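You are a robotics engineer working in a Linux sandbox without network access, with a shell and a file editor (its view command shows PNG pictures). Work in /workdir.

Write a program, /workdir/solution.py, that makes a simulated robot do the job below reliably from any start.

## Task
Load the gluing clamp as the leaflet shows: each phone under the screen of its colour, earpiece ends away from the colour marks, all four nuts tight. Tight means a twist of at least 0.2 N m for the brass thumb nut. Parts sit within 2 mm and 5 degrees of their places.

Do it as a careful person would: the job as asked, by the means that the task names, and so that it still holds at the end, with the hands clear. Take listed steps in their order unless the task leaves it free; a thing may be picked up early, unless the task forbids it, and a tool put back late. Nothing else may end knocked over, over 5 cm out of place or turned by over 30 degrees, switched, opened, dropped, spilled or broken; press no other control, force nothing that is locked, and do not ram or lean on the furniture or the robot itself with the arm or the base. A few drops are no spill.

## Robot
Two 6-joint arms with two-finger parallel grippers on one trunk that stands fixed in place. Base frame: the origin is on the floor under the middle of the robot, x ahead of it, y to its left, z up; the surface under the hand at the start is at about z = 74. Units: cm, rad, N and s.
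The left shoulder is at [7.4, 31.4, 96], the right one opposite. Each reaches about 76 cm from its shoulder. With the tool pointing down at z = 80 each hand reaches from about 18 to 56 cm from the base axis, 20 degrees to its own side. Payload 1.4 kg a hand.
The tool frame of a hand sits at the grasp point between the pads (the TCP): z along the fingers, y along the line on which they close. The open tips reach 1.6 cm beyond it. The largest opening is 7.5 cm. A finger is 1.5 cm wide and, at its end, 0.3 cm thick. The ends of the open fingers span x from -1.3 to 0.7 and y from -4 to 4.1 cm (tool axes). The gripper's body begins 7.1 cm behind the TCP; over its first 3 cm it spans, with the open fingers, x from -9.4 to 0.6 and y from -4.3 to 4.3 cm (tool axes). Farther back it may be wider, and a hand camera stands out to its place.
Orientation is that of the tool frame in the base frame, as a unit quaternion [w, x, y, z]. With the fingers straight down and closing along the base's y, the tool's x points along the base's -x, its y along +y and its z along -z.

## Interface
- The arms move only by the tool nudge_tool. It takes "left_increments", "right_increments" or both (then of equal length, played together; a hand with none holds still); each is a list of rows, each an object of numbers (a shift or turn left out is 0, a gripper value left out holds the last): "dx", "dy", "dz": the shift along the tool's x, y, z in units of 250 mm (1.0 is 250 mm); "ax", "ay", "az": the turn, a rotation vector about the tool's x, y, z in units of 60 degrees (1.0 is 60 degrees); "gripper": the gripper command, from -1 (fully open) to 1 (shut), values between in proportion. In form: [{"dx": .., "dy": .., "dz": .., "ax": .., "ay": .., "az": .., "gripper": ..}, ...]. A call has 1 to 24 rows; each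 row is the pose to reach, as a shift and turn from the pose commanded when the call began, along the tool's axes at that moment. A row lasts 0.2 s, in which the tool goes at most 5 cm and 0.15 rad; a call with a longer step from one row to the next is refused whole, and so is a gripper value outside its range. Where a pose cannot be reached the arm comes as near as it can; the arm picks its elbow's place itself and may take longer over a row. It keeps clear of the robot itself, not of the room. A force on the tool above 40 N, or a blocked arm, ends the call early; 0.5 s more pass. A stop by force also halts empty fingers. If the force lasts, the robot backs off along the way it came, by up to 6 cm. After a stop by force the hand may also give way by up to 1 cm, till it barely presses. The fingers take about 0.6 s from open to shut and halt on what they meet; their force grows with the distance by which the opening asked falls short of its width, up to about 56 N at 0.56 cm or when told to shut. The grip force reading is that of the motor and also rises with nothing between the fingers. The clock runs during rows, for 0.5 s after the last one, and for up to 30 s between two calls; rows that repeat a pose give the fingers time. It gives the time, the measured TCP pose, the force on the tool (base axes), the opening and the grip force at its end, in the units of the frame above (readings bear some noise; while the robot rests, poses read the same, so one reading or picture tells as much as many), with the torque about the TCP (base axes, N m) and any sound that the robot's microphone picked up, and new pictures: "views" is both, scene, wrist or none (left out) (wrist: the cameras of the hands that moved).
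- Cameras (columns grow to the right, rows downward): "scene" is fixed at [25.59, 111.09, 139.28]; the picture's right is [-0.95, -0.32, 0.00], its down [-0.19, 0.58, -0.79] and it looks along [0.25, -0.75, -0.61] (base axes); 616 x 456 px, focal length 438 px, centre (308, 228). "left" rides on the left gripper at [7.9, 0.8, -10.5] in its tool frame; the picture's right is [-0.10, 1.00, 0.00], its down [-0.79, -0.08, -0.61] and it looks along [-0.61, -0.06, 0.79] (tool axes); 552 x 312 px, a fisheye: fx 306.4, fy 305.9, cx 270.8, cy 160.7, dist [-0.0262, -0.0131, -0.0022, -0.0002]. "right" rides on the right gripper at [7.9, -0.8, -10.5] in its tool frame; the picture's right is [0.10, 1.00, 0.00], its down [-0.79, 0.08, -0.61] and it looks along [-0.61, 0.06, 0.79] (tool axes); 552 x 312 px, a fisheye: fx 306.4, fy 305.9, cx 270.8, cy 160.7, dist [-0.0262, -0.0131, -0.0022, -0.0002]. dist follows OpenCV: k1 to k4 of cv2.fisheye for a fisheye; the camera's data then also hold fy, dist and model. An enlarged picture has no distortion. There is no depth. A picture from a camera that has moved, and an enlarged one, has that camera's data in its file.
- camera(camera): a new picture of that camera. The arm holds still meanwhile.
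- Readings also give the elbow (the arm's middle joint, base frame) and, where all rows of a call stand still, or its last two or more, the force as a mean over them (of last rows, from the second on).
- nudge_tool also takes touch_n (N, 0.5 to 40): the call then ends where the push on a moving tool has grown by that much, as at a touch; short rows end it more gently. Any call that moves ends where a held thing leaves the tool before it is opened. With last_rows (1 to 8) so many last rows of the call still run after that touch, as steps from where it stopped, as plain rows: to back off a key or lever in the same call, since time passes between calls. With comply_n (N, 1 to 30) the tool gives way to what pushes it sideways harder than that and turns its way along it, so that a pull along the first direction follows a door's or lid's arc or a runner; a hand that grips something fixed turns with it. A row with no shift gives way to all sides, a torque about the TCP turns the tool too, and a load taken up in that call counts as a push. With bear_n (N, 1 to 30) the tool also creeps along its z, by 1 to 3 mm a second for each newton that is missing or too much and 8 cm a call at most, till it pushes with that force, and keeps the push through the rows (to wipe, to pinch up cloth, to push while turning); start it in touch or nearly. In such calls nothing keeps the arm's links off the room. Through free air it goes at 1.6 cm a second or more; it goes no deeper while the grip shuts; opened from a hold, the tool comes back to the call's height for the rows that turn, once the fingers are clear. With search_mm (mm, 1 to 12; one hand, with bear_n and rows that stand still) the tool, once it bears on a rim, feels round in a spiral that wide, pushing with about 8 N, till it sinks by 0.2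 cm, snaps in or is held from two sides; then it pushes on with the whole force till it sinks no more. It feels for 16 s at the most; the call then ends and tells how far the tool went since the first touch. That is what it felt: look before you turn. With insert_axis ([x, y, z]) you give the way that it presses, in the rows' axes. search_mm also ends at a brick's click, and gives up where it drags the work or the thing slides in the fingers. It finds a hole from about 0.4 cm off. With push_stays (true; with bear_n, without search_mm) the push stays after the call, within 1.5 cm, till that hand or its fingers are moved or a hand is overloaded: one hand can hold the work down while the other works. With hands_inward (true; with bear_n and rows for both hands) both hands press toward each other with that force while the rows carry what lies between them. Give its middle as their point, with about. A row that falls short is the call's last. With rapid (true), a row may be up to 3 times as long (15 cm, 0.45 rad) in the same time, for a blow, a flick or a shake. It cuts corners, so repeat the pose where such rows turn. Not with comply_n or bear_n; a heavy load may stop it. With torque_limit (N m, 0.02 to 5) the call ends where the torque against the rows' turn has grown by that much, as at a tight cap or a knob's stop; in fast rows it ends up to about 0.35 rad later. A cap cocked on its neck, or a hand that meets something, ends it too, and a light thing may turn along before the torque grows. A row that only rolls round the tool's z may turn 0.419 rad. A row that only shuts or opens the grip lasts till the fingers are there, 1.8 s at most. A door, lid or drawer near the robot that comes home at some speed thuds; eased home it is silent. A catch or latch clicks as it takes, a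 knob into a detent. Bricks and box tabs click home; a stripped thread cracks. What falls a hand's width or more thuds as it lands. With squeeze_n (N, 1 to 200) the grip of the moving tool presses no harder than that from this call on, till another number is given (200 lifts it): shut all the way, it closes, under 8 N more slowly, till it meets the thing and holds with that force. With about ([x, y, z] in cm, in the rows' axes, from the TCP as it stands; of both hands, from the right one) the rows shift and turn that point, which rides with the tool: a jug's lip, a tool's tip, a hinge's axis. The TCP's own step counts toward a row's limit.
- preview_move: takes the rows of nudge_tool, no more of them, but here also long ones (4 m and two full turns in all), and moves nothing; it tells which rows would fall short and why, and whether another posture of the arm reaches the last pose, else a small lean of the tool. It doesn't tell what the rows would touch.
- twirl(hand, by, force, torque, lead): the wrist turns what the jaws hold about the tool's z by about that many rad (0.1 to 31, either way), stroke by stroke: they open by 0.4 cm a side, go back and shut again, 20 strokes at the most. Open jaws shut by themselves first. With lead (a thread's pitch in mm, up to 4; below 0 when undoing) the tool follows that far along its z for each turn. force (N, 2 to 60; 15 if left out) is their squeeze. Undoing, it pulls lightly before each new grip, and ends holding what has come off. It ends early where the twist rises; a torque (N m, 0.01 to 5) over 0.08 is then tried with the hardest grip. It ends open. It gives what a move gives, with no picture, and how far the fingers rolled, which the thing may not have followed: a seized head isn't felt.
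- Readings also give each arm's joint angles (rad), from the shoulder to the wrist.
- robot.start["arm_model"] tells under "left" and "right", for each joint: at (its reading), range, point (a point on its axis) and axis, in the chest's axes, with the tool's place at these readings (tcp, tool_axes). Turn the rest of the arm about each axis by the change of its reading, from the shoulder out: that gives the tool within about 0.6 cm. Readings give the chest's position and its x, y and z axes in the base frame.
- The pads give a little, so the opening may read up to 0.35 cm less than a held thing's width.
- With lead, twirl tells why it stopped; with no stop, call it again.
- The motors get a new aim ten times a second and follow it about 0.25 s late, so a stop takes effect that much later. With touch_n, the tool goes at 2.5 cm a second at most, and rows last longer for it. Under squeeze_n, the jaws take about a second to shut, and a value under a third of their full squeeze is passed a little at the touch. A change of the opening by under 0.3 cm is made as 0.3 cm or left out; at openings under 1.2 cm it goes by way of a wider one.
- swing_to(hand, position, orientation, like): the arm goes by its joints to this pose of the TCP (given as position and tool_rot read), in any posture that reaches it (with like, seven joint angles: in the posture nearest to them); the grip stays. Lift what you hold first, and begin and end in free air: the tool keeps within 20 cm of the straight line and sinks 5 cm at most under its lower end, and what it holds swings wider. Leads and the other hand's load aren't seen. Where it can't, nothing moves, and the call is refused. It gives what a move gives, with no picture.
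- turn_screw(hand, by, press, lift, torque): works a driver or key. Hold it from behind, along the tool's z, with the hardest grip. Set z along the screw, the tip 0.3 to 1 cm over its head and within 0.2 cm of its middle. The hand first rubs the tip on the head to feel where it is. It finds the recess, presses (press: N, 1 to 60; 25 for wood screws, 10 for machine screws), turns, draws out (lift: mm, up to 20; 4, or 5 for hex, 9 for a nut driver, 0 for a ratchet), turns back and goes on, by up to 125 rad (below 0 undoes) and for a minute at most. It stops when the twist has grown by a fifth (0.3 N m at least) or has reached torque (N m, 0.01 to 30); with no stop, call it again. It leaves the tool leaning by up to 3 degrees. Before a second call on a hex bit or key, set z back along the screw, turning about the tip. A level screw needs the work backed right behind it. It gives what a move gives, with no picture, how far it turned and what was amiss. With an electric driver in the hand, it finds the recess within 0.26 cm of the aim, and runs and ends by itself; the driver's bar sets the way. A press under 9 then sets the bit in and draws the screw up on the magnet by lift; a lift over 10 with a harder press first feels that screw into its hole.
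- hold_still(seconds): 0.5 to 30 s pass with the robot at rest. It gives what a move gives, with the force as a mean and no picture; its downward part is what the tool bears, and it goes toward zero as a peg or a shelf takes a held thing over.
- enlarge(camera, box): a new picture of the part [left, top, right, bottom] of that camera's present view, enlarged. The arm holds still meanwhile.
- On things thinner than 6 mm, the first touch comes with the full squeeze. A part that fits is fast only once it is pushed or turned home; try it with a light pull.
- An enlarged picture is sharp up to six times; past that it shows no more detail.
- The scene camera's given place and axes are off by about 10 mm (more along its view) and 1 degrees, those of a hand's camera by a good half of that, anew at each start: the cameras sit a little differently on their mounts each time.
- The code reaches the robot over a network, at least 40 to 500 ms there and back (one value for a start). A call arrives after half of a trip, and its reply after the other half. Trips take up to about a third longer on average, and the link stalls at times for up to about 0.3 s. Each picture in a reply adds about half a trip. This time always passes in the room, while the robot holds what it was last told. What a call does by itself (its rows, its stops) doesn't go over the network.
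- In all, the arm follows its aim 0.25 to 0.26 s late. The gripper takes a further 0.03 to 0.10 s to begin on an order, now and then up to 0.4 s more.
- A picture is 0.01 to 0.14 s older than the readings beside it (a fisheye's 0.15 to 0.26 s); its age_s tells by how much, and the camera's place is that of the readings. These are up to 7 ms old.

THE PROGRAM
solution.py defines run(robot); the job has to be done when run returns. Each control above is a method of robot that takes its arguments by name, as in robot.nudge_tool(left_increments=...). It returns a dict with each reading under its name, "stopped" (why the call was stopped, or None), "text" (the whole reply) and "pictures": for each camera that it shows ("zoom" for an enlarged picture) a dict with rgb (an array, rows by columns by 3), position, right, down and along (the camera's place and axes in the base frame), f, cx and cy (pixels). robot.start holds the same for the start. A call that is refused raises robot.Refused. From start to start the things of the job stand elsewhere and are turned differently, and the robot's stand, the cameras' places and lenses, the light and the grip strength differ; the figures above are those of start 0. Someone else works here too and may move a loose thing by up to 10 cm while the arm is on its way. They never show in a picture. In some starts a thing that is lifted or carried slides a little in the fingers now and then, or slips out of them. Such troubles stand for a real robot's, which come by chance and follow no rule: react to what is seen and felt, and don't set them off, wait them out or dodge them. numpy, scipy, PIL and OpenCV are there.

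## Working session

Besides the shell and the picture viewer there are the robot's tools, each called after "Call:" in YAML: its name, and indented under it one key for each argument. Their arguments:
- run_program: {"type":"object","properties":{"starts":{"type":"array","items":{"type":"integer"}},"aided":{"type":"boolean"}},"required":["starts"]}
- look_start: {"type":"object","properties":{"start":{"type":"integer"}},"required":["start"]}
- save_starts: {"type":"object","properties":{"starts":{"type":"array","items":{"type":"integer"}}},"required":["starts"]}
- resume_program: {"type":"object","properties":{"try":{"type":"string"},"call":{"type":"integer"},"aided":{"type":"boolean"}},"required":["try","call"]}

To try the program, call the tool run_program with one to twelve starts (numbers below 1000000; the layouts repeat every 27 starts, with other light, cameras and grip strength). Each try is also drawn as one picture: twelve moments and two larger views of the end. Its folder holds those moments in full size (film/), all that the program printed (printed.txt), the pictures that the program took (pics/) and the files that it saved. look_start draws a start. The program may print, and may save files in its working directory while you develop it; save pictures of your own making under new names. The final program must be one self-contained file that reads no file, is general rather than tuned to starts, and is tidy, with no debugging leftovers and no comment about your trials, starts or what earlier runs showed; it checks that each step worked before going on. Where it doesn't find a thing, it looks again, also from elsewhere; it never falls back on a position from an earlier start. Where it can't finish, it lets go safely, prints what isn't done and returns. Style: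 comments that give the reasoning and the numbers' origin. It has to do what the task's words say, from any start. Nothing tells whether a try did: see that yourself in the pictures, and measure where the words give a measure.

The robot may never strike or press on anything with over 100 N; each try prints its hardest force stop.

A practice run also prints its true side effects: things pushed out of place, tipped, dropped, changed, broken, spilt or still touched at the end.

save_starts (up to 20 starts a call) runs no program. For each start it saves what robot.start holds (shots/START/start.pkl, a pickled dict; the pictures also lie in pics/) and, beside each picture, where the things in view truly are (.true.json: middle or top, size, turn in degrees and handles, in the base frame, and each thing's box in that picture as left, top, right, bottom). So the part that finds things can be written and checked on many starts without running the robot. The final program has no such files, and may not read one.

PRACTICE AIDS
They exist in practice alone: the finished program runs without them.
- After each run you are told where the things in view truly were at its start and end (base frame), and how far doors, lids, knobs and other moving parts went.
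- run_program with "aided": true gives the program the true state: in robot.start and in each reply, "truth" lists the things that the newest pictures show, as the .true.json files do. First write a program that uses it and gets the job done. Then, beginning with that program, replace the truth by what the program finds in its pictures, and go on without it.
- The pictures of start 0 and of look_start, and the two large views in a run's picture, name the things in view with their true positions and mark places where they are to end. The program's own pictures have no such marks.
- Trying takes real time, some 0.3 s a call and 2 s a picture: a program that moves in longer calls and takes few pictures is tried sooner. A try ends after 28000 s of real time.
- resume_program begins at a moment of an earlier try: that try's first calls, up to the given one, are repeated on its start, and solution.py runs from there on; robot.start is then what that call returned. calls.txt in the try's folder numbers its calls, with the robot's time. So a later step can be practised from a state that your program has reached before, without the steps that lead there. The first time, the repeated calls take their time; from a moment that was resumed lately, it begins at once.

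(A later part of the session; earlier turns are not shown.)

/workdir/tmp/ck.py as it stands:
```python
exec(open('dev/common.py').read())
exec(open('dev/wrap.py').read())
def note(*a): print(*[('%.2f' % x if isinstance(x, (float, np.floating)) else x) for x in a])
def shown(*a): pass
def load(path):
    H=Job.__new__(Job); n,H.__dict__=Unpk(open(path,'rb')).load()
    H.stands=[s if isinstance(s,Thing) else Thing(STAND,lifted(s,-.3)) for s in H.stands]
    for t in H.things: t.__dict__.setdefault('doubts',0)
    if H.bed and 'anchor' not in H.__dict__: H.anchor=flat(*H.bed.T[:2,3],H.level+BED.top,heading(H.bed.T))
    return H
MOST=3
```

```bash
cd /workdir; cat src/90_job.py; cat dev/wrap.py
```

```text
# ---------------------------------------------------------------- the job

def leaflet():
    """The leaflet's steps: for each, the parts with their seats in the bed's frame."""
    steps, w = [], 0.0
    for shapes in (PHONE, SCREEN, dict.fromkeys(COLOURS, PAD), dict.fromkeys(COLOURS, PLATEN)):
        w += shapes['gold'].thick
        steps.append([(shapes[colour], shift(0, NEST_V[colour], w)) for colour in COLOURS])
    steps.append([(BAR, flat(side * STUD_U, 0, w + BAR.thick, np.pi / 2)) for side in (-1, 1)])
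    # A nut drops 0.8 cm over a stud's tip before the threads meet.
    steps.append([(NUT, shift(su * STUD_U, sv * STUD_V, STUD_TOP + NUT.thick - 0.8)) for su, sv in CORNERS[::-1]])
    return steps


STEPS = leaflet()
SEATS = [seat for step in STEPS for seat in step]


class Job(Clamp):
    """Decides what to do next from where the things are, so that a mishap is mended like any other state."""

    drawn = False  # whether the bed has been pulled nearer

    def seated(self, shape, seat):
        return next((t for t in self.things
                     if t.shape is shape and t.seat is not None and norm((t.seat - seat)[:2, 3]) < 1), None)

    def next_step(self):
        """The number of the first step that is not done, and its free seats."""
        for number, step in enumerate(STEPS):
            free = [(shape, seat) for shape, seat in step if not self.seated(shape, seat)]
            if free:
                return number, free
        return len(STEPS), []

    def stray(self):
        """The topmost of the things that lie on the bed but not in their place."""
        return max((t for t in self.things if t.seat is None and self.bed.covers(t.T[:3, 3])),
                   key=lambda t: t.T[2, 3], default=None)

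    def seat_for(self, thing, seats):
        return min((seat for shape, seat in seats if shape is thing.shape),
                   key=lambda seat: norm((self.bed.T @ seat - thing.T)[:2, 3]))

    def landing(self, shape, seat):
        """Where the hand has to bring a part: bars and nuts to the studs' tips."""
        return self.bed.T @ (lifted(seat, STUD_TOP + shape.thick - seat[2, 3]) if shape in (BAR, NUT) else seat)

    def clear(self, thing, T, margin):
        """Whether the thing would have that much room all round if it lay at T."""
        points = self.obstacles(thing).points
        return not Thing(thing.shape, T).covers(points[points[:, 2] > T[2, 3] - thing.shape.thick + 0.3], margin).any()

    def free_spots(self, thing):
        """Poses, in groups by preference, to lay a thing down for a new hold: on a bare stand or on the mat."""
        shape = thing.shape
        yaws = np.arange(0, shape.period or 0.1, np.pi / 6)
        if shape not in (BAR, NUT):
            yield [lifted(stand.T, shape.thick) @ turn(z=yaw) for stand in self.stands
                   for yaw in yaws if abs(np.sin(yaw)) < 0.6]
        # Before the bed, beside it, farther out, and last in any gap of the mat.
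        for us, vs in (((-13.5,), (0, 9, -9)), ((-14, -8, -3, 1), (20, -20)), ((-14, -8, -3), (25, -25, 31, -31)),
                       (range(-21, 0, 3), range(-36, 37, 3))):
            yield [self.bed.T @ flat(u, v, shape.thick - BED.thick, yaw) for u in us for v in vs for yaw in yaws]

    def relay(self, thing, seat):
        """The cheapest (cost, arm, hold, spot) to a spot from which the left arm can finish, or None."""
        best, goal = (np.inf,), self.landing(thing.shape, seat)
        arms = [arm for arm in self.arms if self.best_hold(arm, thing, thing.T, thing.T)]
        least = self.best_hold(self.left, thing, None, goal) if arms else None
        for group, spots in enumerate(self.free_spots(thing) if least else ()):
            for spot in spots:
                onward = self.clear(thing, spot, 1.5) and self.best_hold(self.left, thing, spot, goal)
                for arm in arms if onward and onward[0] < best[0] else ():
                    way = self.best_hold(arm, thing, thing.T, spot)
                    if way and way[0] + onward[0] < best[0]:
                        best = way[0] + onward[0], arm, *way[1:]
            if best[0] < least[0] + (4 if group < 3 else 8):
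                break
        return best if best[0] < np.inf else None

    def rake(self, thing):
        """The best (arm, way, end) to push a thing toward where it can be pinched with ease, or None."""
        arm, obstacles = self.nearer(thing.T[:3, 3]), self.obstacles(thing)
        start = flat(*thing.T[:3, 3], heading(thing.T))

        def tool(point, tilt, roll):
            point = apply(start, point - (0, 0, thing.shape.thick - 0.2))
            return pose(point) @ tool_axes(arm.bearing(point), tilt) @ turn(z=roll) @ shift(*-TIP)

        def awkwardness(T):
            # Where there is no hold yet, the nearer the wrist of a tilted one comes, the better.
            wrists = [apply(T @ pinch(0, -3, yaw, TILTS[-1]), -arm.chain.hand) for yaw in (0, np.pi)]
            beyond = norm((wrists - arm.chain.base)[:, :2]).min() - 53
            hold = self.best_hold(arm, thing, T, T) if beyond < 1 else None
            return min(hold[0], 12) if hold else 14 + max(beyond, 0)
        now, best = awkwardness(start), (np.inf, None)
        for points, poses in shoves(thing.shape):
            # Rolled by a quarter turn, the hand can tilt more and reach 5 cm farther.
            _, sideways, _ = (inv(tool(points[0], 0, 0)) @ start)[:3, :3] @ (points[1] - points[0])
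            rolled = [(tilt * DEG, np.copysign(np.pi / 2, sideways)) for tilt in (43, 49, 55)]
            for tilt, roll in [(tilt, 0) for tilt in STEEP_TILTS[2:-1]] + rolled:
                way = [tool(point, tilt, roll) for point in points]
                costs = [self.pose_cost(arm, T, 0, obstacles) for T in way]
                if max(costs[:5]) < 1.5:
                    break
            # A push that is no pull toward the arm may go wrong and take the thing out of reach for good.
            risk = 3 * (1 - unit((way[-1] - way[0])[:2, 3]) @ unit((arm.chain.base - way[0][:3, 3])[:2]))
            for n in range(1, len(way)):
                end = start @ poses[n]
                if max(costs[:n + 1]) == np.inf or not self.clear(thing, end, min(0.8, 0.3 * n - 0.9)):
                    break
                if n % 2 and n > 1:
                    cost = awkwardness(end) + 0.1 * n + 0.2 * max(costs[:n + 1])
                    if cost < now and cost + risk < best[0]:
                        best = cost + risk, (arm, [inv(start) @ T for T in way[:n + 1]], poses[n])
        return best[1]

    def place(self, thing, seat, hold, end):
        note('PLAN', thing.shape.name, thing.T[:3, 3], 'to', seat[:3, 3], 'hold', hold[:3, 3], 180 - slope(hold) / DEG, 'roll', slope(end) / DEG)  # dev
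        end = inv(self.bed.T) @ end
        # A close look may show that a thing on the bed is in its place after all.
        if self.approach(self.left, thing, hold) and not (
                self.bed.covers(thing.T[:3, 3]) and self.check(self.left.look(CLOSE_UP), thing, seat)):
            self.take(self.left, thing, hold)
            self.put(self.left, thing, end, seat)

    def move(self, thing, arm, hold, spot):
        note('RELAY', arm.side, thing.shape.name, thing.T[:3, 3], 'to', spot[:3, 3], heading(spot) / DEG, 'hold', hold[:3, 3], 180 - slope(hold) / DEG)  # dev
        if self.approach(arm, thing, hold):
            self.take(arm, thing, hold)
            self.set_down(arm, thing, spot)

    def shove(self, thing, arm, way, end):
        note('RAKE', arm.side, thing.shape.name, thing.T[:3, 3], heading(thing.T) / DEG, 'by', gap(thing.T, thing.T @ end) * [1, 1, 1, 57, 57, 57], 'from', apply(way[0], TIP), len(way) - 1, 180 - slope(way[0]) / DEG)  # dev
        planned = thing.T
        self.look_at(thing)
        if norm(gap(planned, thing.T) * (1, 1, 0, 0, 0, 6)) < 1.2:
            self.push(arm, thing, way, end)
            self.look_at(thing)
            if norm((thing.T - planned)[:2, 3]) < 0.25 * norm(end[:2, 3]):
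                raise Trouble(f'the {thing.shape.name} does not slide')

    def keep_bed(self, known):
        """The bed's pose from the postures in which it is loaded serves better than one from aside, if they agree."""
        self.move_bed(known if norm((self.bed.T - known)[:3, 3]) < 1.2 and slope(known) < 0.06 else self.bed.T)

    def fell_home(self, seat):
        """Whether a bar that is lost or astray lies in this seat after all, where it may be out of reach."""
        things, known, stray, bar = self.things, self.bed.T, self.stray(), Thing(BAR, self.bed.T @ seat)
        self.things, bar.seat = [t for t in things if t is not stray or t.shape is not BAR] + [bar], seat
        pictures = self.tour(*self.view_of(apply(known, (-1, 0, 2)), 22, self.random.uniform(-20, 20)))
        seen = pictures and self.spot_bed(pictures[0]) and pictures[0].sight(BAR, bar.T, 0.3, LEVEL)
        found = seen and seen.share > 0.65 and seen.colour > 0.3 and norm((seen.T - bar.T)[:2, 3]) < 0.4
        note('FELL HOME', found, seen and (seen.share, seen.colour))  # dev
        self.things = self.things if found else things
        self.keep_bed(known)
        return found

    def next_things(self, free):
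        """The things to deal with next, each with its seat, nearest first."""
        wanted = [t for t in self.things if t.seat is None and any(t.shape is shape for shape, _ in free)]
        # What lies loose on the bed is in the way, and goes first.
        stray = self.stray()
        if stray:
            return [(stray, self.seat_for(stray, free if stray in wanted else SEATS))]
        return [(t, next(seat for shape, seat in free if shape is t.shape))
                for t in sorted(wanted, key=lambda t: norm((t.T - self.bed.T)[:2, 3]))]

    def advance(self, free):
        """Brings one thing to its seat, or else nearer to it."""
        shapes, pairs = [shape for shape, _ in free], self.next_things(free)
        if BAR in shapes and (self.stray() or self.missing([BAR])) and any(self.fell_home(seat) for _, seat in free):
            return
        for thing, _ in pairs:
            if thing.shape is NUT and slope(thing.T) > 1.2:
                return self.topple(thing)
        if shapes == [BAR] and not self.drawn and not self.stray():
            # The last bar's place may be so far off that the hand would have to roll it by over 8 degrees.
            way = self.best_hold(self.left, Thing(BAR, None), None, self.landing(*free[0]))
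            note('far bar', way and way[0], way and slope(way[2]) / DEG)  # dev
            if not way or slope(way[2]) > 8.5 * DEG:
                self.draw_bed()
                self.drawn = True
                return
        ways = [(self.best_hold(self.left, t, t.T, self.landing(t.shape, seat)), t, seat)
                for t, seat in pairs if t.shape in shapes]
        # The bar that lies nearer to the bed goes first, to leave room for such a pull.
        direct = min(((way[0] + 2 * rank * (t.shape is BAR), t, seat, *way[1:])
                      for rank, (way, t, seat) in enumerate(ways) if way), key=cost_of, default=(np.inf,))
        note('direct cost', direct[0])  # dev
        # An awkward hold is riskier than a second pick.
        for thing, seat in pairs if direct[0] > 2.5 else ():
            way = self.relay(thing, seat)
            if way and way[0] < direct[0] - 1:
                return self.move(thing, *way[1:])
        if direct[0] < np.inf:
            return self.place(*direct[1:])
        if self.missing(shapes):
            self.search(shapes)
            if self.missing(shapes):
                raise Trouble(f'a {shapes[0].kind} is not found')
            return
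        for thing, seat in pairs:
            if not thing.followed:
                # From afar it may have been seen wrongly.
                thing.followed = True
                return self.lose(thing)
            way = not self.bed.covers(thing.T[:3, 3]) and self.rake(thing)
            if way:
                return self.shove(thing, *way)
            thing.followed = False
        raise Trouble(f'no hold is found for the {pairs[0][0].shape.name}')

    def take(self, arm, thing, hold):
        """Picks a thing up; a screen leaves its stand behind as an obstacle."""
        self.pick(arm, thing, hold)
        stand = Thing(STAND, lifted(self.load[2], -thing.shape.thick))
        if (thing.shape.kind == 'screen' and abs(self.load[2][2, 3] - self.level - thing.shape.top) < 0.4
                and not any(stand.overlaps(other) for other in self.stands)):
            self.stands.append(stand)

    def recover(self):
        """Frees the hands: what is still held goes back to where it lay, what has fallen is looked for."""
        if self.load:
            arm, thing, place = self.load
            try:
                if self.holds(arm, thing.shape):
                    self.withdraw(arm, 2)
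                    if thing.shape is NUT:
                        place = min(self.endings(arm, NUT, place, inv(thing.held)), key=cost_of, default=(0, place))[1]
                    self.set_down(arm, thing, place)
            except Trouble as trouble:
                print('While laying it back:', trouble)
        for arm in self.arms:
            with suppress(Trouble):
                if arm.T[2, 3] < self.level + 11:
                    arm.grip(min(arm.opening + 1.2, 7.5))
                    self.withdraw(arm, self.level + 12 - arm.T[2, 3])
        if self.load:
            thing, self.load = self.load[1], None
            self.lose(thing)

    def out_of_place(self, things, yaw):
        """Those of the things that a view of the bed from that many degrees aside does not show in their seats."""
        # A bar leaves so little of a platen's edges in view that its place is good only to 0.3 cm.
        least, play = (0.25, 0.45) if any(t.shape is BAR and t.seat is not None for t in self.things) else (0.4, 0.25)
        known, off = self.bed.T, []
        for picture in self.tour(*self.view_of(apply(known, (-1, 0, 2)), 22, yaw)):
            for thing in things if self.spot_bed(picture) else ():
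                seen = picture.sight(thing.shape, thing.T, 0.3, LEVEL, self.over(thing))
                miss = gap(thing.T, seen.T)
                note('INSPECT', thing.shape.name, seen.share, seen.colour, seen.cover, seen.count, miss * [1, 1, 1, 57, 57, 57])  # dev
                shown(picture, thing.shape, seen)  # dev
                if seen.cover > 0.35 and (seen.share < least or norm(miss[:2]) > play or abs(miss[5]) > 0.05):
                    off.append(thing)
        self.keep_bed(known)
        return off

    def inspect(self):
        """Looks over the stacks' tops. What three views show out of place loses its seat, and gets a close look."""
        off = [thing for thing in self.things if thing.seat is not None and thing.shape not in (BAR, NUT)
               and not any(t.covers(thing.T[:3, 3], 1) and (t.T - thing.T)[2, 3] > 0.1 for t in self.things)]
        for yaw in (0, 25, -20):
            off = off and self.out_of_place(off, yaw)
        for thing in self.things:
            # Bars and nuts have to come off before anything under them.
            if thing in off or off and thing.shape in (BAR, NUT):
                thing.seat = None

    def work(self):
        """Goes on till every part is in its seat and the nuts are tight."""
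        furthest, doubt, failures = 0, False, 0
        for _ in range(140):
            number, free = self.next_step()
            ckpt(self, number)  # dev
            if number == STOP: return  # dev
            if number > furthest:
                furthest, doubt, failures, self.failed = number, True, 0, []
            try:
                self.attempt = None
                if doubt and not self.stray() and not any(thing.turned for thing in self.things):
                    doubt = False
                    self.inspect()
                elif free:
                    self.advance(free)
                else:
                    return self.tighten()
            except Trouble as trouble:
                failures, doubt = failures + 1, True
                note('TROUBLE', trouble)  # dev
                if failures > MOST: raise  # dev
                if failures > 15:
                    raise
                print('Trying again:', trouble)
                self.failed += [self.attempt] * (self.attempt is not None)
                self.recover()
        raise Trouble('the work does not get on')

    def leave(self):
        """Lets go of everything and takes the hands away."""
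        with suppress(Trouble):
            self.recover()
        for arm in self.arms:
            with suppress(Trouble):
                self.park(arm)


def run(robot):
    job = Job(robot)
    try:
        job.survey()
        job.work()
        print('The clamp is loaded and all four nuts are tight.')
    except Trouble as trouble:
        left = [shape.name for shape, seat in SEATS if not job.seated(shape, seat)]
        print(f'Not done: {trouble}. Not in place: {", ".join(left) or "nothing"}; the nuts are not all tight.')
    finally:
        job.leave()


# ---- dev wrapper
import pickle, time, base64, zlib, sys, traceback, io
np.set_printoptions(suppress=True, precision=2, linewidth=220, floatmode='fixed')
LOG = None
NOTES = sys.stdout
RESUME = globals().get('RESUME')
STOP = None; MOST = 10
def note(*a):
    print('[%d %.0f]' % (LOG.n, LOG.t) if LOG else '', *[('%.2f' % x if isinstance(x, (float, np.floating)) else x) for x in a], file=NOTES, flush=True)
class Log:
    def __init__(s, robot):
        s.r = robot; s.L = []; s.start = robot.start; s.Refused = robot.Refused; s.n = 0; s.t = 0; s.seen = []; s.base = 0
        s.add('start', {}, robot.start, 0)
    def add(s, n, k, r, dt):
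        pics = {c: dict({a: b for a, b in p.items() if a != 'rgb'}, png=cv2.imencode('.jpg', np.asarray(p['rgb']), [1, 97, cv2.IMWRITE_JPEG_SAMPLING_FACTOR, 0x111111])[1]) for c, p in (r.get('pictures') or {}).items()}
        s.L.append((n, k, dict({a: b for a, b in r.items() if a not in ('pictures', 'text')}, real=dt), pics)); s.t = r.get('time_s', s.t)
    def __getattr__(s, n):
        if n.startswith('__'): raise AttributeError(n)
        f = getattr(s.r, n)
        def g(**k):
            t = time.time()
            try: r = f(**k)
            except s.Refused as e:
                note('REFUSED', n, e); s.n += 1; s.add(n, k, {}, 0); raise
            s.n += 1; s.add(n, k, r, time.time() - t); return r
        return g
    def save(s): pickle.dump(s.L, open('log.pkl', 'wb')); pickle.dump(s.seen, open('seen.pkl', 'wb'))
def shown(p, shape, seen): LOG.seen.append((p.n, shape.name, inv(p.T) @ seen.T, seen.share, inv(p.hand[0][1]) @ p.T, p.opening))
def all_shapes(): return {s.name: s for s in globals().values() if isinstance(s, Shape)} | {s.name: s for s in COUNT}
class Pk(pickle.Pickler):
    def persistent_id(s, o):
        if isinstance(o, Shape): return ('shape', o.name)
        if isinstance(o, Log): return ('log', 0)
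        if isinstance(o, type) and globals().get(o.__name__) is o and not o.__module__.startswith(('scipy', 'numpy')): return ('class', o.__name__)
        if isinstance(o, dict) and 'pictures' in o: return ('dict', {k: v for k, v in o.items() if k != 'pictures'})
class Unpk(pickle.Unpickler):
    def persistent_load(s, p): return all_shapes()[p[1]] if p[0] == 'shape' else LOG if p[0] == 'log' else globals()[p[1]] if p[0] == 'class' else p[1]
def ckpt(H, label=''):
    n = LOG.base + LOG.n
    with open('ck_%d.pkl' % n, 'wb') as f: Pk(f).dump((n, H.__dict__))
    note('CKPT', n, label)
def restore(cls):
    H = cls.__new__(cls); LOG.base, H.__dict__ = Unpk(io.BytesIO(zlib.decompress(base64.b64decode(RESUME)))).load(); return H
real_run = globals().get('run')
def run(robot):
    global LOG, NOTES
    NOTES = open('notes.txt', 'w')
    LOG = Log(robot); t = time.time(); c = time.process_time()
    try: (globals().get('experiment') or real_run)(LOG)
    except Exception as e: traceback.print_exc(file=NOTES); print('CRASH', repr(e))
    finally:
        note('END real %.0f cpu %.0f' % (time.time() - t, time.process_time() - c)); LOG.save()
```

```bash
cd /workdir; cat tools/n.sh; cat tmp/pics.py; W=200 X='hop|pulse| go ' tools/n.sh 029_start93 1690 1850 | head -120
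```

```text
#!/bin/bash
# n.sh RUN [from to] : notes without the bulk
f=/workdir/runs/$1/notes.txt
if [ -z "$2" ]; then grep -E "PLAN|RELAY|RAKE|TROUBLE|END|Error|STROKE" $f | cut -c1-${W:-130}
else awk -v a=$2 -v b=$3 '/^\[[0-9]+ [0-9]+\]/{n=substr($1,2)+0} n>=a&&n<=b' $f | grep -vE "${X:-spot\?|pulse|CKPT| go (left|right)}" | cut -c1-${W:-150}; fi
exec(open('tmp/ck.py').read())
from functools import lru_cache
@lru_cache(20)
def logs(run):
    L=pickle.load(open(f'runs/{run}/log.pkl','rb')); seen=pickle.load(open(f'runs/{run}/seen.pkl','rb'))
    cks=sorted(int(f.split('_')[-1][:-4]) for f in glob.glob(f'runs/{run}/ck_*.pkl'))
    return L,seen,cks
@lru_cache(50)
def job(run,n): return load(f'runs/{run}/ck_{n}.pkl')
def state(run,n):
    cks=logs(run)[2]; return job(run,max([c for c in cks if c<=n] or cks[:1]))
def pic(run,n):
    L=logs(run)[0]; H=state(run,n)
    k,p=next(iter(L[n][3].items())); P=Picture(dict(p,rgb=cv2.imdecode(p['png'],1))); side=L[n][1]['camera']; arm=getattr(H,side)
    k=max(i for i in range(n) if side+'_joint angles' in L[i][2]); q0,o0=arm.q,arm.opening; arm.take(L[k][2])
    P.arm,P.q,P.opening,P.n=arm,arm.q,arm.opening,n; arm.q,arm.opening=q0,o0
    return arm.locate(P)
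[1690 3078] DRAW [ 3.60 13.30] 39.33 0.02 6:0.02 13:0.07 19:0.10 32:0.02 44:0.05 57:0.03 69:0.04 82:0.09 95:0.09 107:0.18 113:0.26 120:0.25 126:0.37 [ 0.03  0.04 -0.44] 2.32
[1692 3081] STROKE [ -3.60 -13.30   5.70] -8.28 34.00 [ 50.13 -50.13]
[1695 3089]   spot? nut 0.49 0.66 1.00 68 [ 0.03 -0.27 -0.03  0.07 -0.88 -0.23]
[1695 3089]   spot? nut 0.87 0.89 1.00 103 [ 0.08 -0.36  0.25  0.00 -0.01 -0.01]
[1695 3089]   spot? nut 0.87 0.89 1.00 103 [ 0.08 -0.36  0.25  0.00 -0.01 -0.01]
[1695 3089]   spot? nut 0.65 0.17 1.00 47 [-1.60 -1.29 -0.21 -0.37  0.46 -0.20]
[1695 3089]   spot nut 0.87 0.89 1.00 103 [ 0.08 -0.36  0.25  0.00 -0.01 -0.00]
[1698 3093]   spot? nut 0.92 0.79 0.92 119 [ 0.10  0.38 -0.08 -0.00  0.00 -0.27]
[1698 3093]   spot? nut 0.92 0.79 0.92 119 [ 0.08  0.37 -0.07 -0.00  0.00 -0.00]
[1698 3093]   spot? nut 0.92 0.79 0.92 119 [ 0.10  0.38 -0.08  0.00  0.00 -0.27]
[1698 3093]   spot nut 0.92 0.79 0.92 119 [ 0.08  0.37 -0.07 -0.00  0.00 -0.00]
[1698 3093]   seize [ 0.16 -0.32  0.09]
[1708 3108] DRAW [ -3.60 -13.30] 36.25 0.03 6:0.08 13:0.01 19:0.04 32:0.05 44:0.04 57:0.03 69:0.03 82:0.04 93:0.07 [ 0.18 -0.05 -0.20] 2.29
[1710 3111] STROKE [  3.60 -13.30   5.70] -5.87 47.00 [ 35.81 -35.81]
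[1713 3118]   spot? nut 0.93 0.79 1.00 119 [-0.30 -0.37 -0.26 -0.01 -0.13 -0.32]
[1713 3118]   spot? nut 0.94 0.79 1.00 120 [-0.36 -0.38 -0.24 -0.01 -0.13 -0.32]
[1713 3118]   spot? nut 0.93 0.80 1.00 120 [-0.39 -0.39 -0.22  0.01 -0.13  0.00]
[1713 3118]   spot nut 0.94 0.79 1.00 120 [-0.36 -0.38 -0.24  0.01 -0.13  0.00]
[1716 3122]   spot? nut 0.51 0.46 0.99 43 [ 0.19  0.10 -0.05 -0.44  0.28 -0.32]
[1716 3122]   spot? nut 0.51 0.64 0.95 46 [-0.11  0.28  0.08  0.00  0.03 -0.31]
[1716 3122]   spot? nut 0.48 0.56 0.94 44 [ 0.38  0.38  0.05 -0.09  0.05 -0.32]
[1716 3122]   spot? nut 0.56 0.61 0.61 32 [-0.63 -0.05 -0.22  0.32  0.53 -0.33]
[1717 3122]   spot? nut 0.52 0.44 0.71 49 [-0.41 -0.12 -0.12  0.13 -0.65 -0.32]
[1717 3122]   spot? nut 0.51 0.31 0.67 44 [-0.31  0.13 -0.14  0.60  0.00 -0.28]
[1717 3122]   spot? nut 0.61 0.42 0.77 59 [-0.42  0.37 -0.12  0.08 -0.51 -0.31]
[1717 3122]   spot? nut 0.49 0.47 0.82 49 [-1.06  0.01 -0.09 -0.28 -0.65 -0.36]
[1717 3122]   spot? nut 0.63 -0.18 0.47 24 [ 0.23 -2.74 -0.23  0.11 -0.10 -0.32]
[1717 3122] TROUBLE a nut is not made out on its stud
[1719 3127] CKPT 1719 6
[1719 3127] STROKE [ 3.60 13.30  5.70] -11.50 16.00 [ 71.62 -71.62]
[1721 3131]   spot? nut 0.95 0.99 1.00 122 [-0.03  0.06 -0.20 -0.01  0.01  0.00]
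[1721 3131]   spot? nut 0.95 1.00 1.00 122 [-0.03  0.06 -0.19 -0.01  0.01  0.01]
[1721 3131]   spot? nut 0.95 1.00 1.00 122 [-0.04  0.05 -0.18 -0.01  0.01  0.01]
[1721 3131]   spot nut 0.95 1.00 1.00 122 [-0.03  0.06 -0.19 -0.01  0.01  0.00]
[1724 3135]   spot? nut 0.92 0.97 0.95 107 [-0.00 -0.01  0.15 -0.00 -0.01  0.00]
[1724 3135]   spot? nut 0.92 0.97 0.95 107 [-0.00 -0.00  0.15 -0.00 -0.01  0.00]
[1724 3135]   spot? nut 0.92 0.97 0.95 107 [-0.00 -0.00  0.15 -0.00 -0.01  0.00]
[1724 3135]   spot nut 0.92 0.97 0.95 107 [-0.00 -0.00  0.15 -0.00 -0.01  0.00]
[1724 3135]   seize [-0.02  0.10 -0.42]
[1726 3139]   spot? nut 0.92 0.96 0.97 109 [-0.08 -0.04 -0.17 -0.01  0.00 -0.02]
[1726 3139]   spot? nut 0.93 0.98 0.97 111 [-0.08 -0.05 -0.16 -0.01  0.00  0.00]
[1726 3139]   spot? nut 0.92 0.96 0.97 109 [-0.08 -0.04 -0.17 -0.00  0.00 -0.01]
[1726 3139]   spot nut 0.93 0.98 0.97 111 [-0.08 -0.05 -0.16 -0.01  0.00 -0.00]
[1726 3139]   seize [0.16 0.05 0.38]
[1728 3143]   spot? nut 0.94 0.96 0.94 112 [-0.00  0.01 -0.03  0.00  0.00 -0.02]
[1728 3143]   spot? nut 0.94 0.97 0.95 112 [-0.01  0.01 -0.03  0.00  0.00 -0.00]
[1728 3143]   spot? nut 0.94 0.97 0.95 112 [-0.00  0.01 -0.04  0.00  0.00 -0.00]
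[1728 3143]   spot nut 0.94 0.97 0.95 112 [-0.01  0.01 -0.03  0.00  0.00 -0.00]
[1728 3143]   seize [ 0.01 -0.10  0.11]
[1732 3150] DRAW [ 3.60 13.30] 39.66 0.04 6:0.23 13:0.23 19:0.43 [-0.01 -0.09  0.28] 2.44
[1734 3153] STROKE [ -3.60 -13.30   5.70] -8.28 34.00 [ 50.13 -50.13]
[1736 3157]   spot? nut 0.88 0.90 1.00 104 [-0.12 -0.39  0.06 -0.00  0.00 -0.27]
[1736 3157]   spot? nut 0.88 0.90 1.00 104 [-0.12 -0.39  0.06 -0.00  0.00 -0.27]
[1736 3157]   spot? nut 0.88 0.90 1.00 104 [-0.12 -0.39  0.06 -0.00  0.00 -0.27]
[1736 3157]   spot? nut 0.45 -0.07 1.00 31 [-2.44 -1.54 -0.20 -0.20  0.65 -0.30]
[1736 3157]   spot nut 0.88 0.90 1.00 104 [-0.12 -0.39  0.06 -0.00  0.00 -0.00]
[1739 3162]   spot? nut 0.95 0.78 0.92 122 [ 0.15  0.41 -0.09  0.00 -0.00 -0.27]
[1739 3162]   spot? nut 0.95 0.77 0.92 123 [ 0.14  0.41 -0.08  0.00 -0.00 -0.02]
[1739 3162]   spot? nut 0.95 0.77 0.92 123 [ 0.14  0.41 -0.08  0.00 -0.00 -0.02]
[1739 3162]   spot nut 0.95 0.78 0.92 122 [ 0.15  0.41 -0.09  0.00 -0.00  0.00]
[1739 3162]   seize [-0.03 -0.32 -0.24]
[1749 3176] DRAW [ -3.60 -13.30] 37.88 0.05 6:0.04 13:0.09 19:0.02 32:0.05 44:0.07 57:0.05 69:0.03 82:0.07 93:0.13 [ 0.09  0.06 -0.53] 2.32
[1751 3179] STROKE [  3.60 -13.30   5.70] -4.48 43.00 [ 28.65 -35.81]
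[1754 3186]   spot? nut 0.92 0.89 1.00 118 [ 0.04  0.00 -0.00 -0.00  0.00 -0.00]
[1754 3186]   spot? nut 0.91 0.89 1.00 117 [ 0.04  0.00 -0.00 -0.00  0.00  0.00]
[1754 3186]   spot? nut 0.92 0.89 1.00 118 [ 0.04  0.00 -0.00 -0.00  0.00  0.00]
[1754 3186]   spot nut 0.92 0.89 1.00 118 [ 0.04  0.00 -0.00 -0.00  0.00 -0.00]
[1757 3190]   spot? nut 0.43 0.40 0.92 56 [-1.29  0.12 -0.33  0.78 -0.08 -0.22]
[1757 3190]   spot? nut 0.44 0.54 0.98 45 [ 0.56  0.27 -0.27 -0.37  0.44 -0.26]
[1757 3190]   spot? nut 0.61 0.40 0.97 62 [ 0.40  0.46 -0.14 -0.32  0.40 -0.26]
[1758 3190]   spot? nut 0.51 0.49 0.94 37 [-0.03  0.02 -0.11  0.13  0.16 -0.32]
[1758 3190]   spot? nut 0.45 0.55 0.89 43 [-0.21 -0.20 -0.26 -0.01  0.72 -0.27]
[1758 3190]   spot? nut 0.52 0.25 0.97 53 [ 0.09  0.58 -0.21 -0.42  0.42 -0.28]
[1758 3190]   spot? nut 0.43 0.43 0.91 45 [-2.06  0.36 -0.12  0.68  0.17 -0.33]
[1758 3190] TROUBLE a nut is not made out on its stud
[1760 3195] CKPT 1760 6
[1760 3195] STROKE [ 3.60 13.30  5.70] -11.50 16.00 [ 71.62 -71.62]
[1762 3200]   spot? nut 0.98 0.98 1.00 126 [ 0.12  0.02  0.04  0.00  0.00 -0.01]
[1762 3200]   spot? nut 0.96 0.98 1.00 124 [0.12 0.01 0.05 0.00 0.00 0.01]
[1762 3200]   spot? nut 0.97 0.98 1.00 125 [0.12 0.02 0.04 0.00 0.00 0.02]
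[1762 3200]   spot nut 0.98 0.98 1.00 126 [ 0.12  0.02  0.04  0.00  0.00 -0.00]
[1765 3204]   spot? nut 0.89 0.94 0.96 105 [-0.02  0.02  0.18  0.00 -0.01 -0.02]
[1765 3204]   spot? nut 0.88 0.96 0.96 101 [-0.00  0.07  0.14  0.00 -0.01 -0.26]
[1765 3204]   spot? nut 0.91 0.98 0.96 105 [-0.01  0.05  0.15  0.01 -0.01  0.01]
[1765 3204]   spot nut 0.91 0.98 0.96 105 [-0.01  0.05  0.15  0.00 -0.01 -0.00]
[1765 3204]   seize [-0.17  0.00 -0.74]
[1767 3208]   spot? nut 0.90 0.96 0.96 107 [-0.09 -0.08 -0.19 -0.01  0.01 -0.27]
[1767 3208]   spot? nut 0.90 0.96 0.96 107 [-0.09 -0.07 -0.20 -0.01  0.01 -0.27]
[1767 3208]   spot? nut 0.90 0.96 0.96 107 [-0.09 -0.07 -0.20 -0.01  0.01 -0.27]
[1767 3208]   spot nut 0.90 0.96 0.96 107 [-0.09 -0.07 -0.20 -0.01  0.01 -0.00]
[1767 3208]   seize [ 0.06  0.15 -0.14]
[1770 3212] DRAW [ 3.60 13.30] 39.88 0.07 6:0.27 13:0.40 [ 0.10  0.07 -0.12] 2.32
[1772 3216] STROKE [ -3.60 -13.30   5.70] -8.28 34.00 [ 50.13 -50.13]
[1774 3220]   spot? nut 0.81 0.87 1.00 95 [-0.09 -0.37  0.02  0.01  0.00 -0.26]
[1774 3220]   spot? nut 0.81 0.87 1.00 96 [-0.11 -0.38  0.04  0.00  0.00  0.01]
[1774 3220]   spot? nut 0.81 0.87 1.00 96 [-0.12 -0.38  0.04  0.00  0.00  0.01]
[1774 3220]   spot? nut 0.47 0.48 1.00 48 [-1.31 -1.20 -0.16 -0.18  0.68 -0.29]
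[1774 3220]   spot nut 0.85 0.87 1.00 99 [-0.14 -0.39  0.05  0.00  0.00  0.00]
[1777 3224]   spot? nut 0.93 0.80 0.97 119 [ 0.12  0.37 -0.09 -0.00 -0.00 -0.26]
[1777 3224]   spot? nut 0.93 0.80 0.97 120 [ 0.09  0.36 -0.07 -0.00 -0.00  0.02]
[1777 3224]   spot? nut 0.95 0.80 0.97 121 [ 0.16  0.38 -0.10  0.00 -0.00 -0.26]
[1777 3224]   spot nut 0.95 0.80 0.97 121 [ 0.16  0.38 -0.10 -0.00 -0.01 -0.00]
[1777 3224]   seize [-0.29 -0.22 -0.20]
[1789 3241] DRAW [ -3.60 -13.30] 39.50 0.03 6:0.08 13:0.12 19:0.09 32:0.08 44:0.11 57:0.13 63:0.15 69:0.14 76:0.11 88:0.20 93:0.16 [ 0.03  0.19 -0.49] 2.32
[1791 3244] STROKE [  3.60 -13.30   5.70] -3.92 43.00 [ 14.32 -35.81]
[1793 3249]   spot? nut 0.91 0.78 1.00 117 [ 0.01  0.05 -0.01 -0.00 -0.01 -0.31]
[1793 3249]   spot? nut 0.92 0.81 1.00 119 [-0.04  0.06  0.01 -0.01 -0.00  0.01]
[1793 3249]   spot? nut 0.93 0.81 1.00 120 [-0.05  0.06  0.01 -0.00 -0.00  0.01]
[1793 3249]   spot nut 0.93 0.81 1.00 120 [-0.05  0.06  0.01 -0.00 -0.00 -0.00]
[1796 3254]   spot? nut 0.62 0.35 0.96 63 [ 0.94 -0.36 -0.32  0.04  0.62 -0.26]
[1796 3254]   spot? nut 0.63 0.37 0.96 64 [ 0.98 -0.37 -0.33  0.03  0.62 -0.27]
[1796 3254]   spot? nut 0.59 0.33 0.94 60 [-0.08  0.14 -0.13  0.01  0.61 -0.27]
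[1796 3254]   spot? nut 0.54 0.38 0.98 55 [-0.74  0.46 -0.00 -0.04  0.59 -0.29]
[1797 3254]   spot? nut 0.62 0.37 0.95 63 [ 0.34 -0.05 -0.18  0.04  0.60 -0.27]
[1797 3254]   spot? nut 0.56 0.37 0.96 57 [-0.41  0.32 -0.06 -0.01  0.59 -0.29]
[1797 3254]   spot? nut 0.48 0.03 1.00 62 [-3.90  0.97 -0.31  0.19  0.07 -0.32]
[1797 3254]   spot? nut 0.57 0.37 0.96 58 [-0.41  0.32 -0.06 -0.02  0.59 -0.29]
[1797 3254] TROUBLE a nut is not made out on its stud
[1799 3258] CKPT 1799 6
[1799 3258] STROKE [ 3.60 13.30  5.70] -11.50 16.00 [ 71.62 -71.62]
```

```bash
cd /workdir; cat tools/lp.py | head -30; python3 tools/lp.py 029_start93 3 0.8 1713 1716 1717 1754 1757 1796; W=200 X='hop|pulse| go |spot' tools/n.sh 029_start93 1799 2100 | head -70
```

```text
"usage: lp.py run cols scale idx...  : montage of logged pictures -> tmp/a.png (idx 'all' or a:b)"
import sys,pickle,numpy as np,cv2,glob
run,cols,sc=sys.argv[1],int(sys.argv[2]),float(sys.argv[3])
L=pickle.load(open(f'/workdir/runs/{run}/log.pkl','rb')); ims=[]; idx=[]
for a in sys.argv[4:]:
    idx+=list(range(len(L))) if a=='all' else list(range(int(a.split(':')[0]),min(len(L),int(a.split(':')[1])+1))) if ':' in a else [int(a)]
for i in idx:
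    for k,p in L[i][3].items():
        im=p['rgb'] if 'rgb' in p else cv2.imdecode(p['png'],1)
        im=cv2.resize(np.asarray(im),None,fx=sc,fy=sc,interpolation=cv2.INTER_AREA if sc<1 else cv2.INTER_CUBIC).copy()
        cv2.putText(im,f'{i} {k}',(4,14),0,.5,(255,255,0),1); ims.append(im)
rows=[]
for r in range(0,len(ims),cols):
    R=ims[r:r+cols]; h=max(i.shape[0] for i in R)
    rows.append(np.hstack([np.pad(i,((0,h-i.shape[0]),(0,0),(0,0))) for i in R]))
w=max(r.shape[1] for r in rows)
cv2.imwrite('/workdir/tmp/a.png',np.vstack([np.pad(r,((0,0),(0,w-r.shape[1]),(0,0))) for r in rows])[...,::-1])
[1799 3258] CKPT 1799 6
[1799 3258] STROKE [ 3.60 13.30  5.70] -11.50 16.00 [ 71.62 -71.62]
[1804 3268]   seize [ 0.14 -0.01 -0.34]
[1806 3272]   seize [ 0.16 -0.02  0.17]
[1809 3276] DRAW [ 3.60 13.30] 40.09 0.01 6:0.02 13:0.41 [0.14 0.08 0.26] 2.29
[1811 3280] STROKE [ -3.60 -13.30   5.70] -8.28 34.00 [ 50.13 -50.13]
[1816 3289]   seize [-0.38 -0.24 -0.15]
[1818 3292]   seize [0.10 0.22 0.04]
[1820 3295] DRAW [ -3.60 -13.30] 39.61 0.09 6:0.74 [ 0.19 -0.05  0.20] 2.32
[1822 3298] STROKE [  3.60 -13.30   5.70] -2.94 47.00 [  7.16 -42.97]
[1828 3307] TROUBLE a nut is not made out on its stud
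[1830 3312] CKPT 1830 6
[1830 3312] STROKE [ 3.60 13.30  5.70] -11.50 16.00 [ 71.62 -71.62]
[1836 3323]   seize [ 0.20  0.04 -0.06]
[1839 3327] DRAW [ 3.60 13.30] 40.31 0.05 6:-0.01 13:0.39 [ 0.10  0.03 -0.06] 2.32
[1841 3330] STROKE [ -3.60 -13.30   5.70] -8.28 34.00 [ 50.13 -50.13]
[1846 3339]   seize [-0.05 -0.38  0.07]
[1848 3342] DRAW [ -3.60 -13.30] 39.72 0.08 6:0.64 [-0.15 -0.11  0.02] 2.32
[1850 3345] STROKE [  3.60 -13.30   5.70] -2.51 47.00 [ 42.97 -42.97]
[1855 3352]   seize [ 0.67  0.04 -0.19]
[1857 3356]   seize [-0.26 -0.05  0.16]
[1867 3370] DRAW [  3.60 -13.30] 33.50 0.06 6:0.04 13:0.09 19:0.04 32:0.07 44:0.07 57:0.10 69:0.14 76:0.11 79:0.13 [0.14 0.17 0.06] 2.29
[1869 3374] STROKE [-3.60 13.30  5.70] -11.98 0.00 [ 71.62 -71.62]
[1875 3387]   seize [0.25 0.20 0.44]
[1877 3391]   seize [ 0.24 -0.20  0.39]
[1879 3395]   seize [ 0.23 -0.08 -0.01]
[1881 3398] DRAW [-3.60 13.30] 37.23 0.04 6:0.72 [ 0.03 -0.26 -0.00] 2.32
[1883 3401] STROKE [  3.60 -13.30   5.70] -2.51 47.00 [ 42.97 -42.97]
[1888 3410]   seize [ 0.38 -0.21 -0.19]
[1901 3427] DRAW [  3.60 -13.30] 34.88 0.04 6:0.14 13:0.16 19:0.18 25:0.18 32:0.21 38:0.07 50:0.17 57:0.18 63:0.24 69:0.20 76:0.28 79:0.19 [ 0.43  0.01 -0.47] 2.46
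[1903 3430] STROKE [  3.60 -13.30   5.70] -2.51 47.00 [ 42.97 -42.97]
[1910 3442]   seize [-0.03  0.46  0.03]
[1912 3447]   seize [-0.03 -0.08  0.02]
[1920 3458] DRAW [  3.60 -13.30] 35.87 0.01 6:0.29 13:0.18 19:0.22 25:0.21 32:0.03 44:0.05 57:0.35 [0.11 0.47 0.03] 2.32
[1922 3461] STROKE [ 3.60 13.30  5.70] -11.50 16.00 [ 71.62 -71.62]
[1928 3473]   seize [-0.07 -0.01 -0.54]
[1930 3477]   seize [0.13 0.00 0.04]
[1933 3481] DRAW [ 3.60 13.30] 40.53 0.03 6:0.01 13:0.50 [0.08 0.01 0.01] 2.32
[1935 3484] STROKE [ -3.60 -13.30   5.70] -8.28 34.00 [ 50.13 -50.13]
[1940 3493]   seize [ 0.07 -0.31 -0.23]
[1942 3497] DRAW [ -3.60 -13.30] 39.83 0.06 6:0.72 [-0.05 -0.05 -0.23] 2.32
[1944 3500] STROKE [  3.60 -13.30   5.70] -2.51 47.00 [ 42.97 -42.97]
[1949 3507]   seize [-0.07 -0.20 -0.03]
[1953 3513] DRAW [  3.60 -13.30] 36.20 0.07 6:-0.06 13:0.32 19:0.37 [-0.14 -0.17  0.00] 2.32
[1955 3516] STROKE [-3.60 13.30  5.70] -11.98 0.00 [ 71.62 -71.62]
[1960 3526]   seize [0.11 0.19 0.27]
[1962 3529] DRAW [-3.60 13.30] 37.34 0.01 6:0.70 [0.15 0.14 0.27] 2.32
[1967 3539] END real 5340 cpu 280
```

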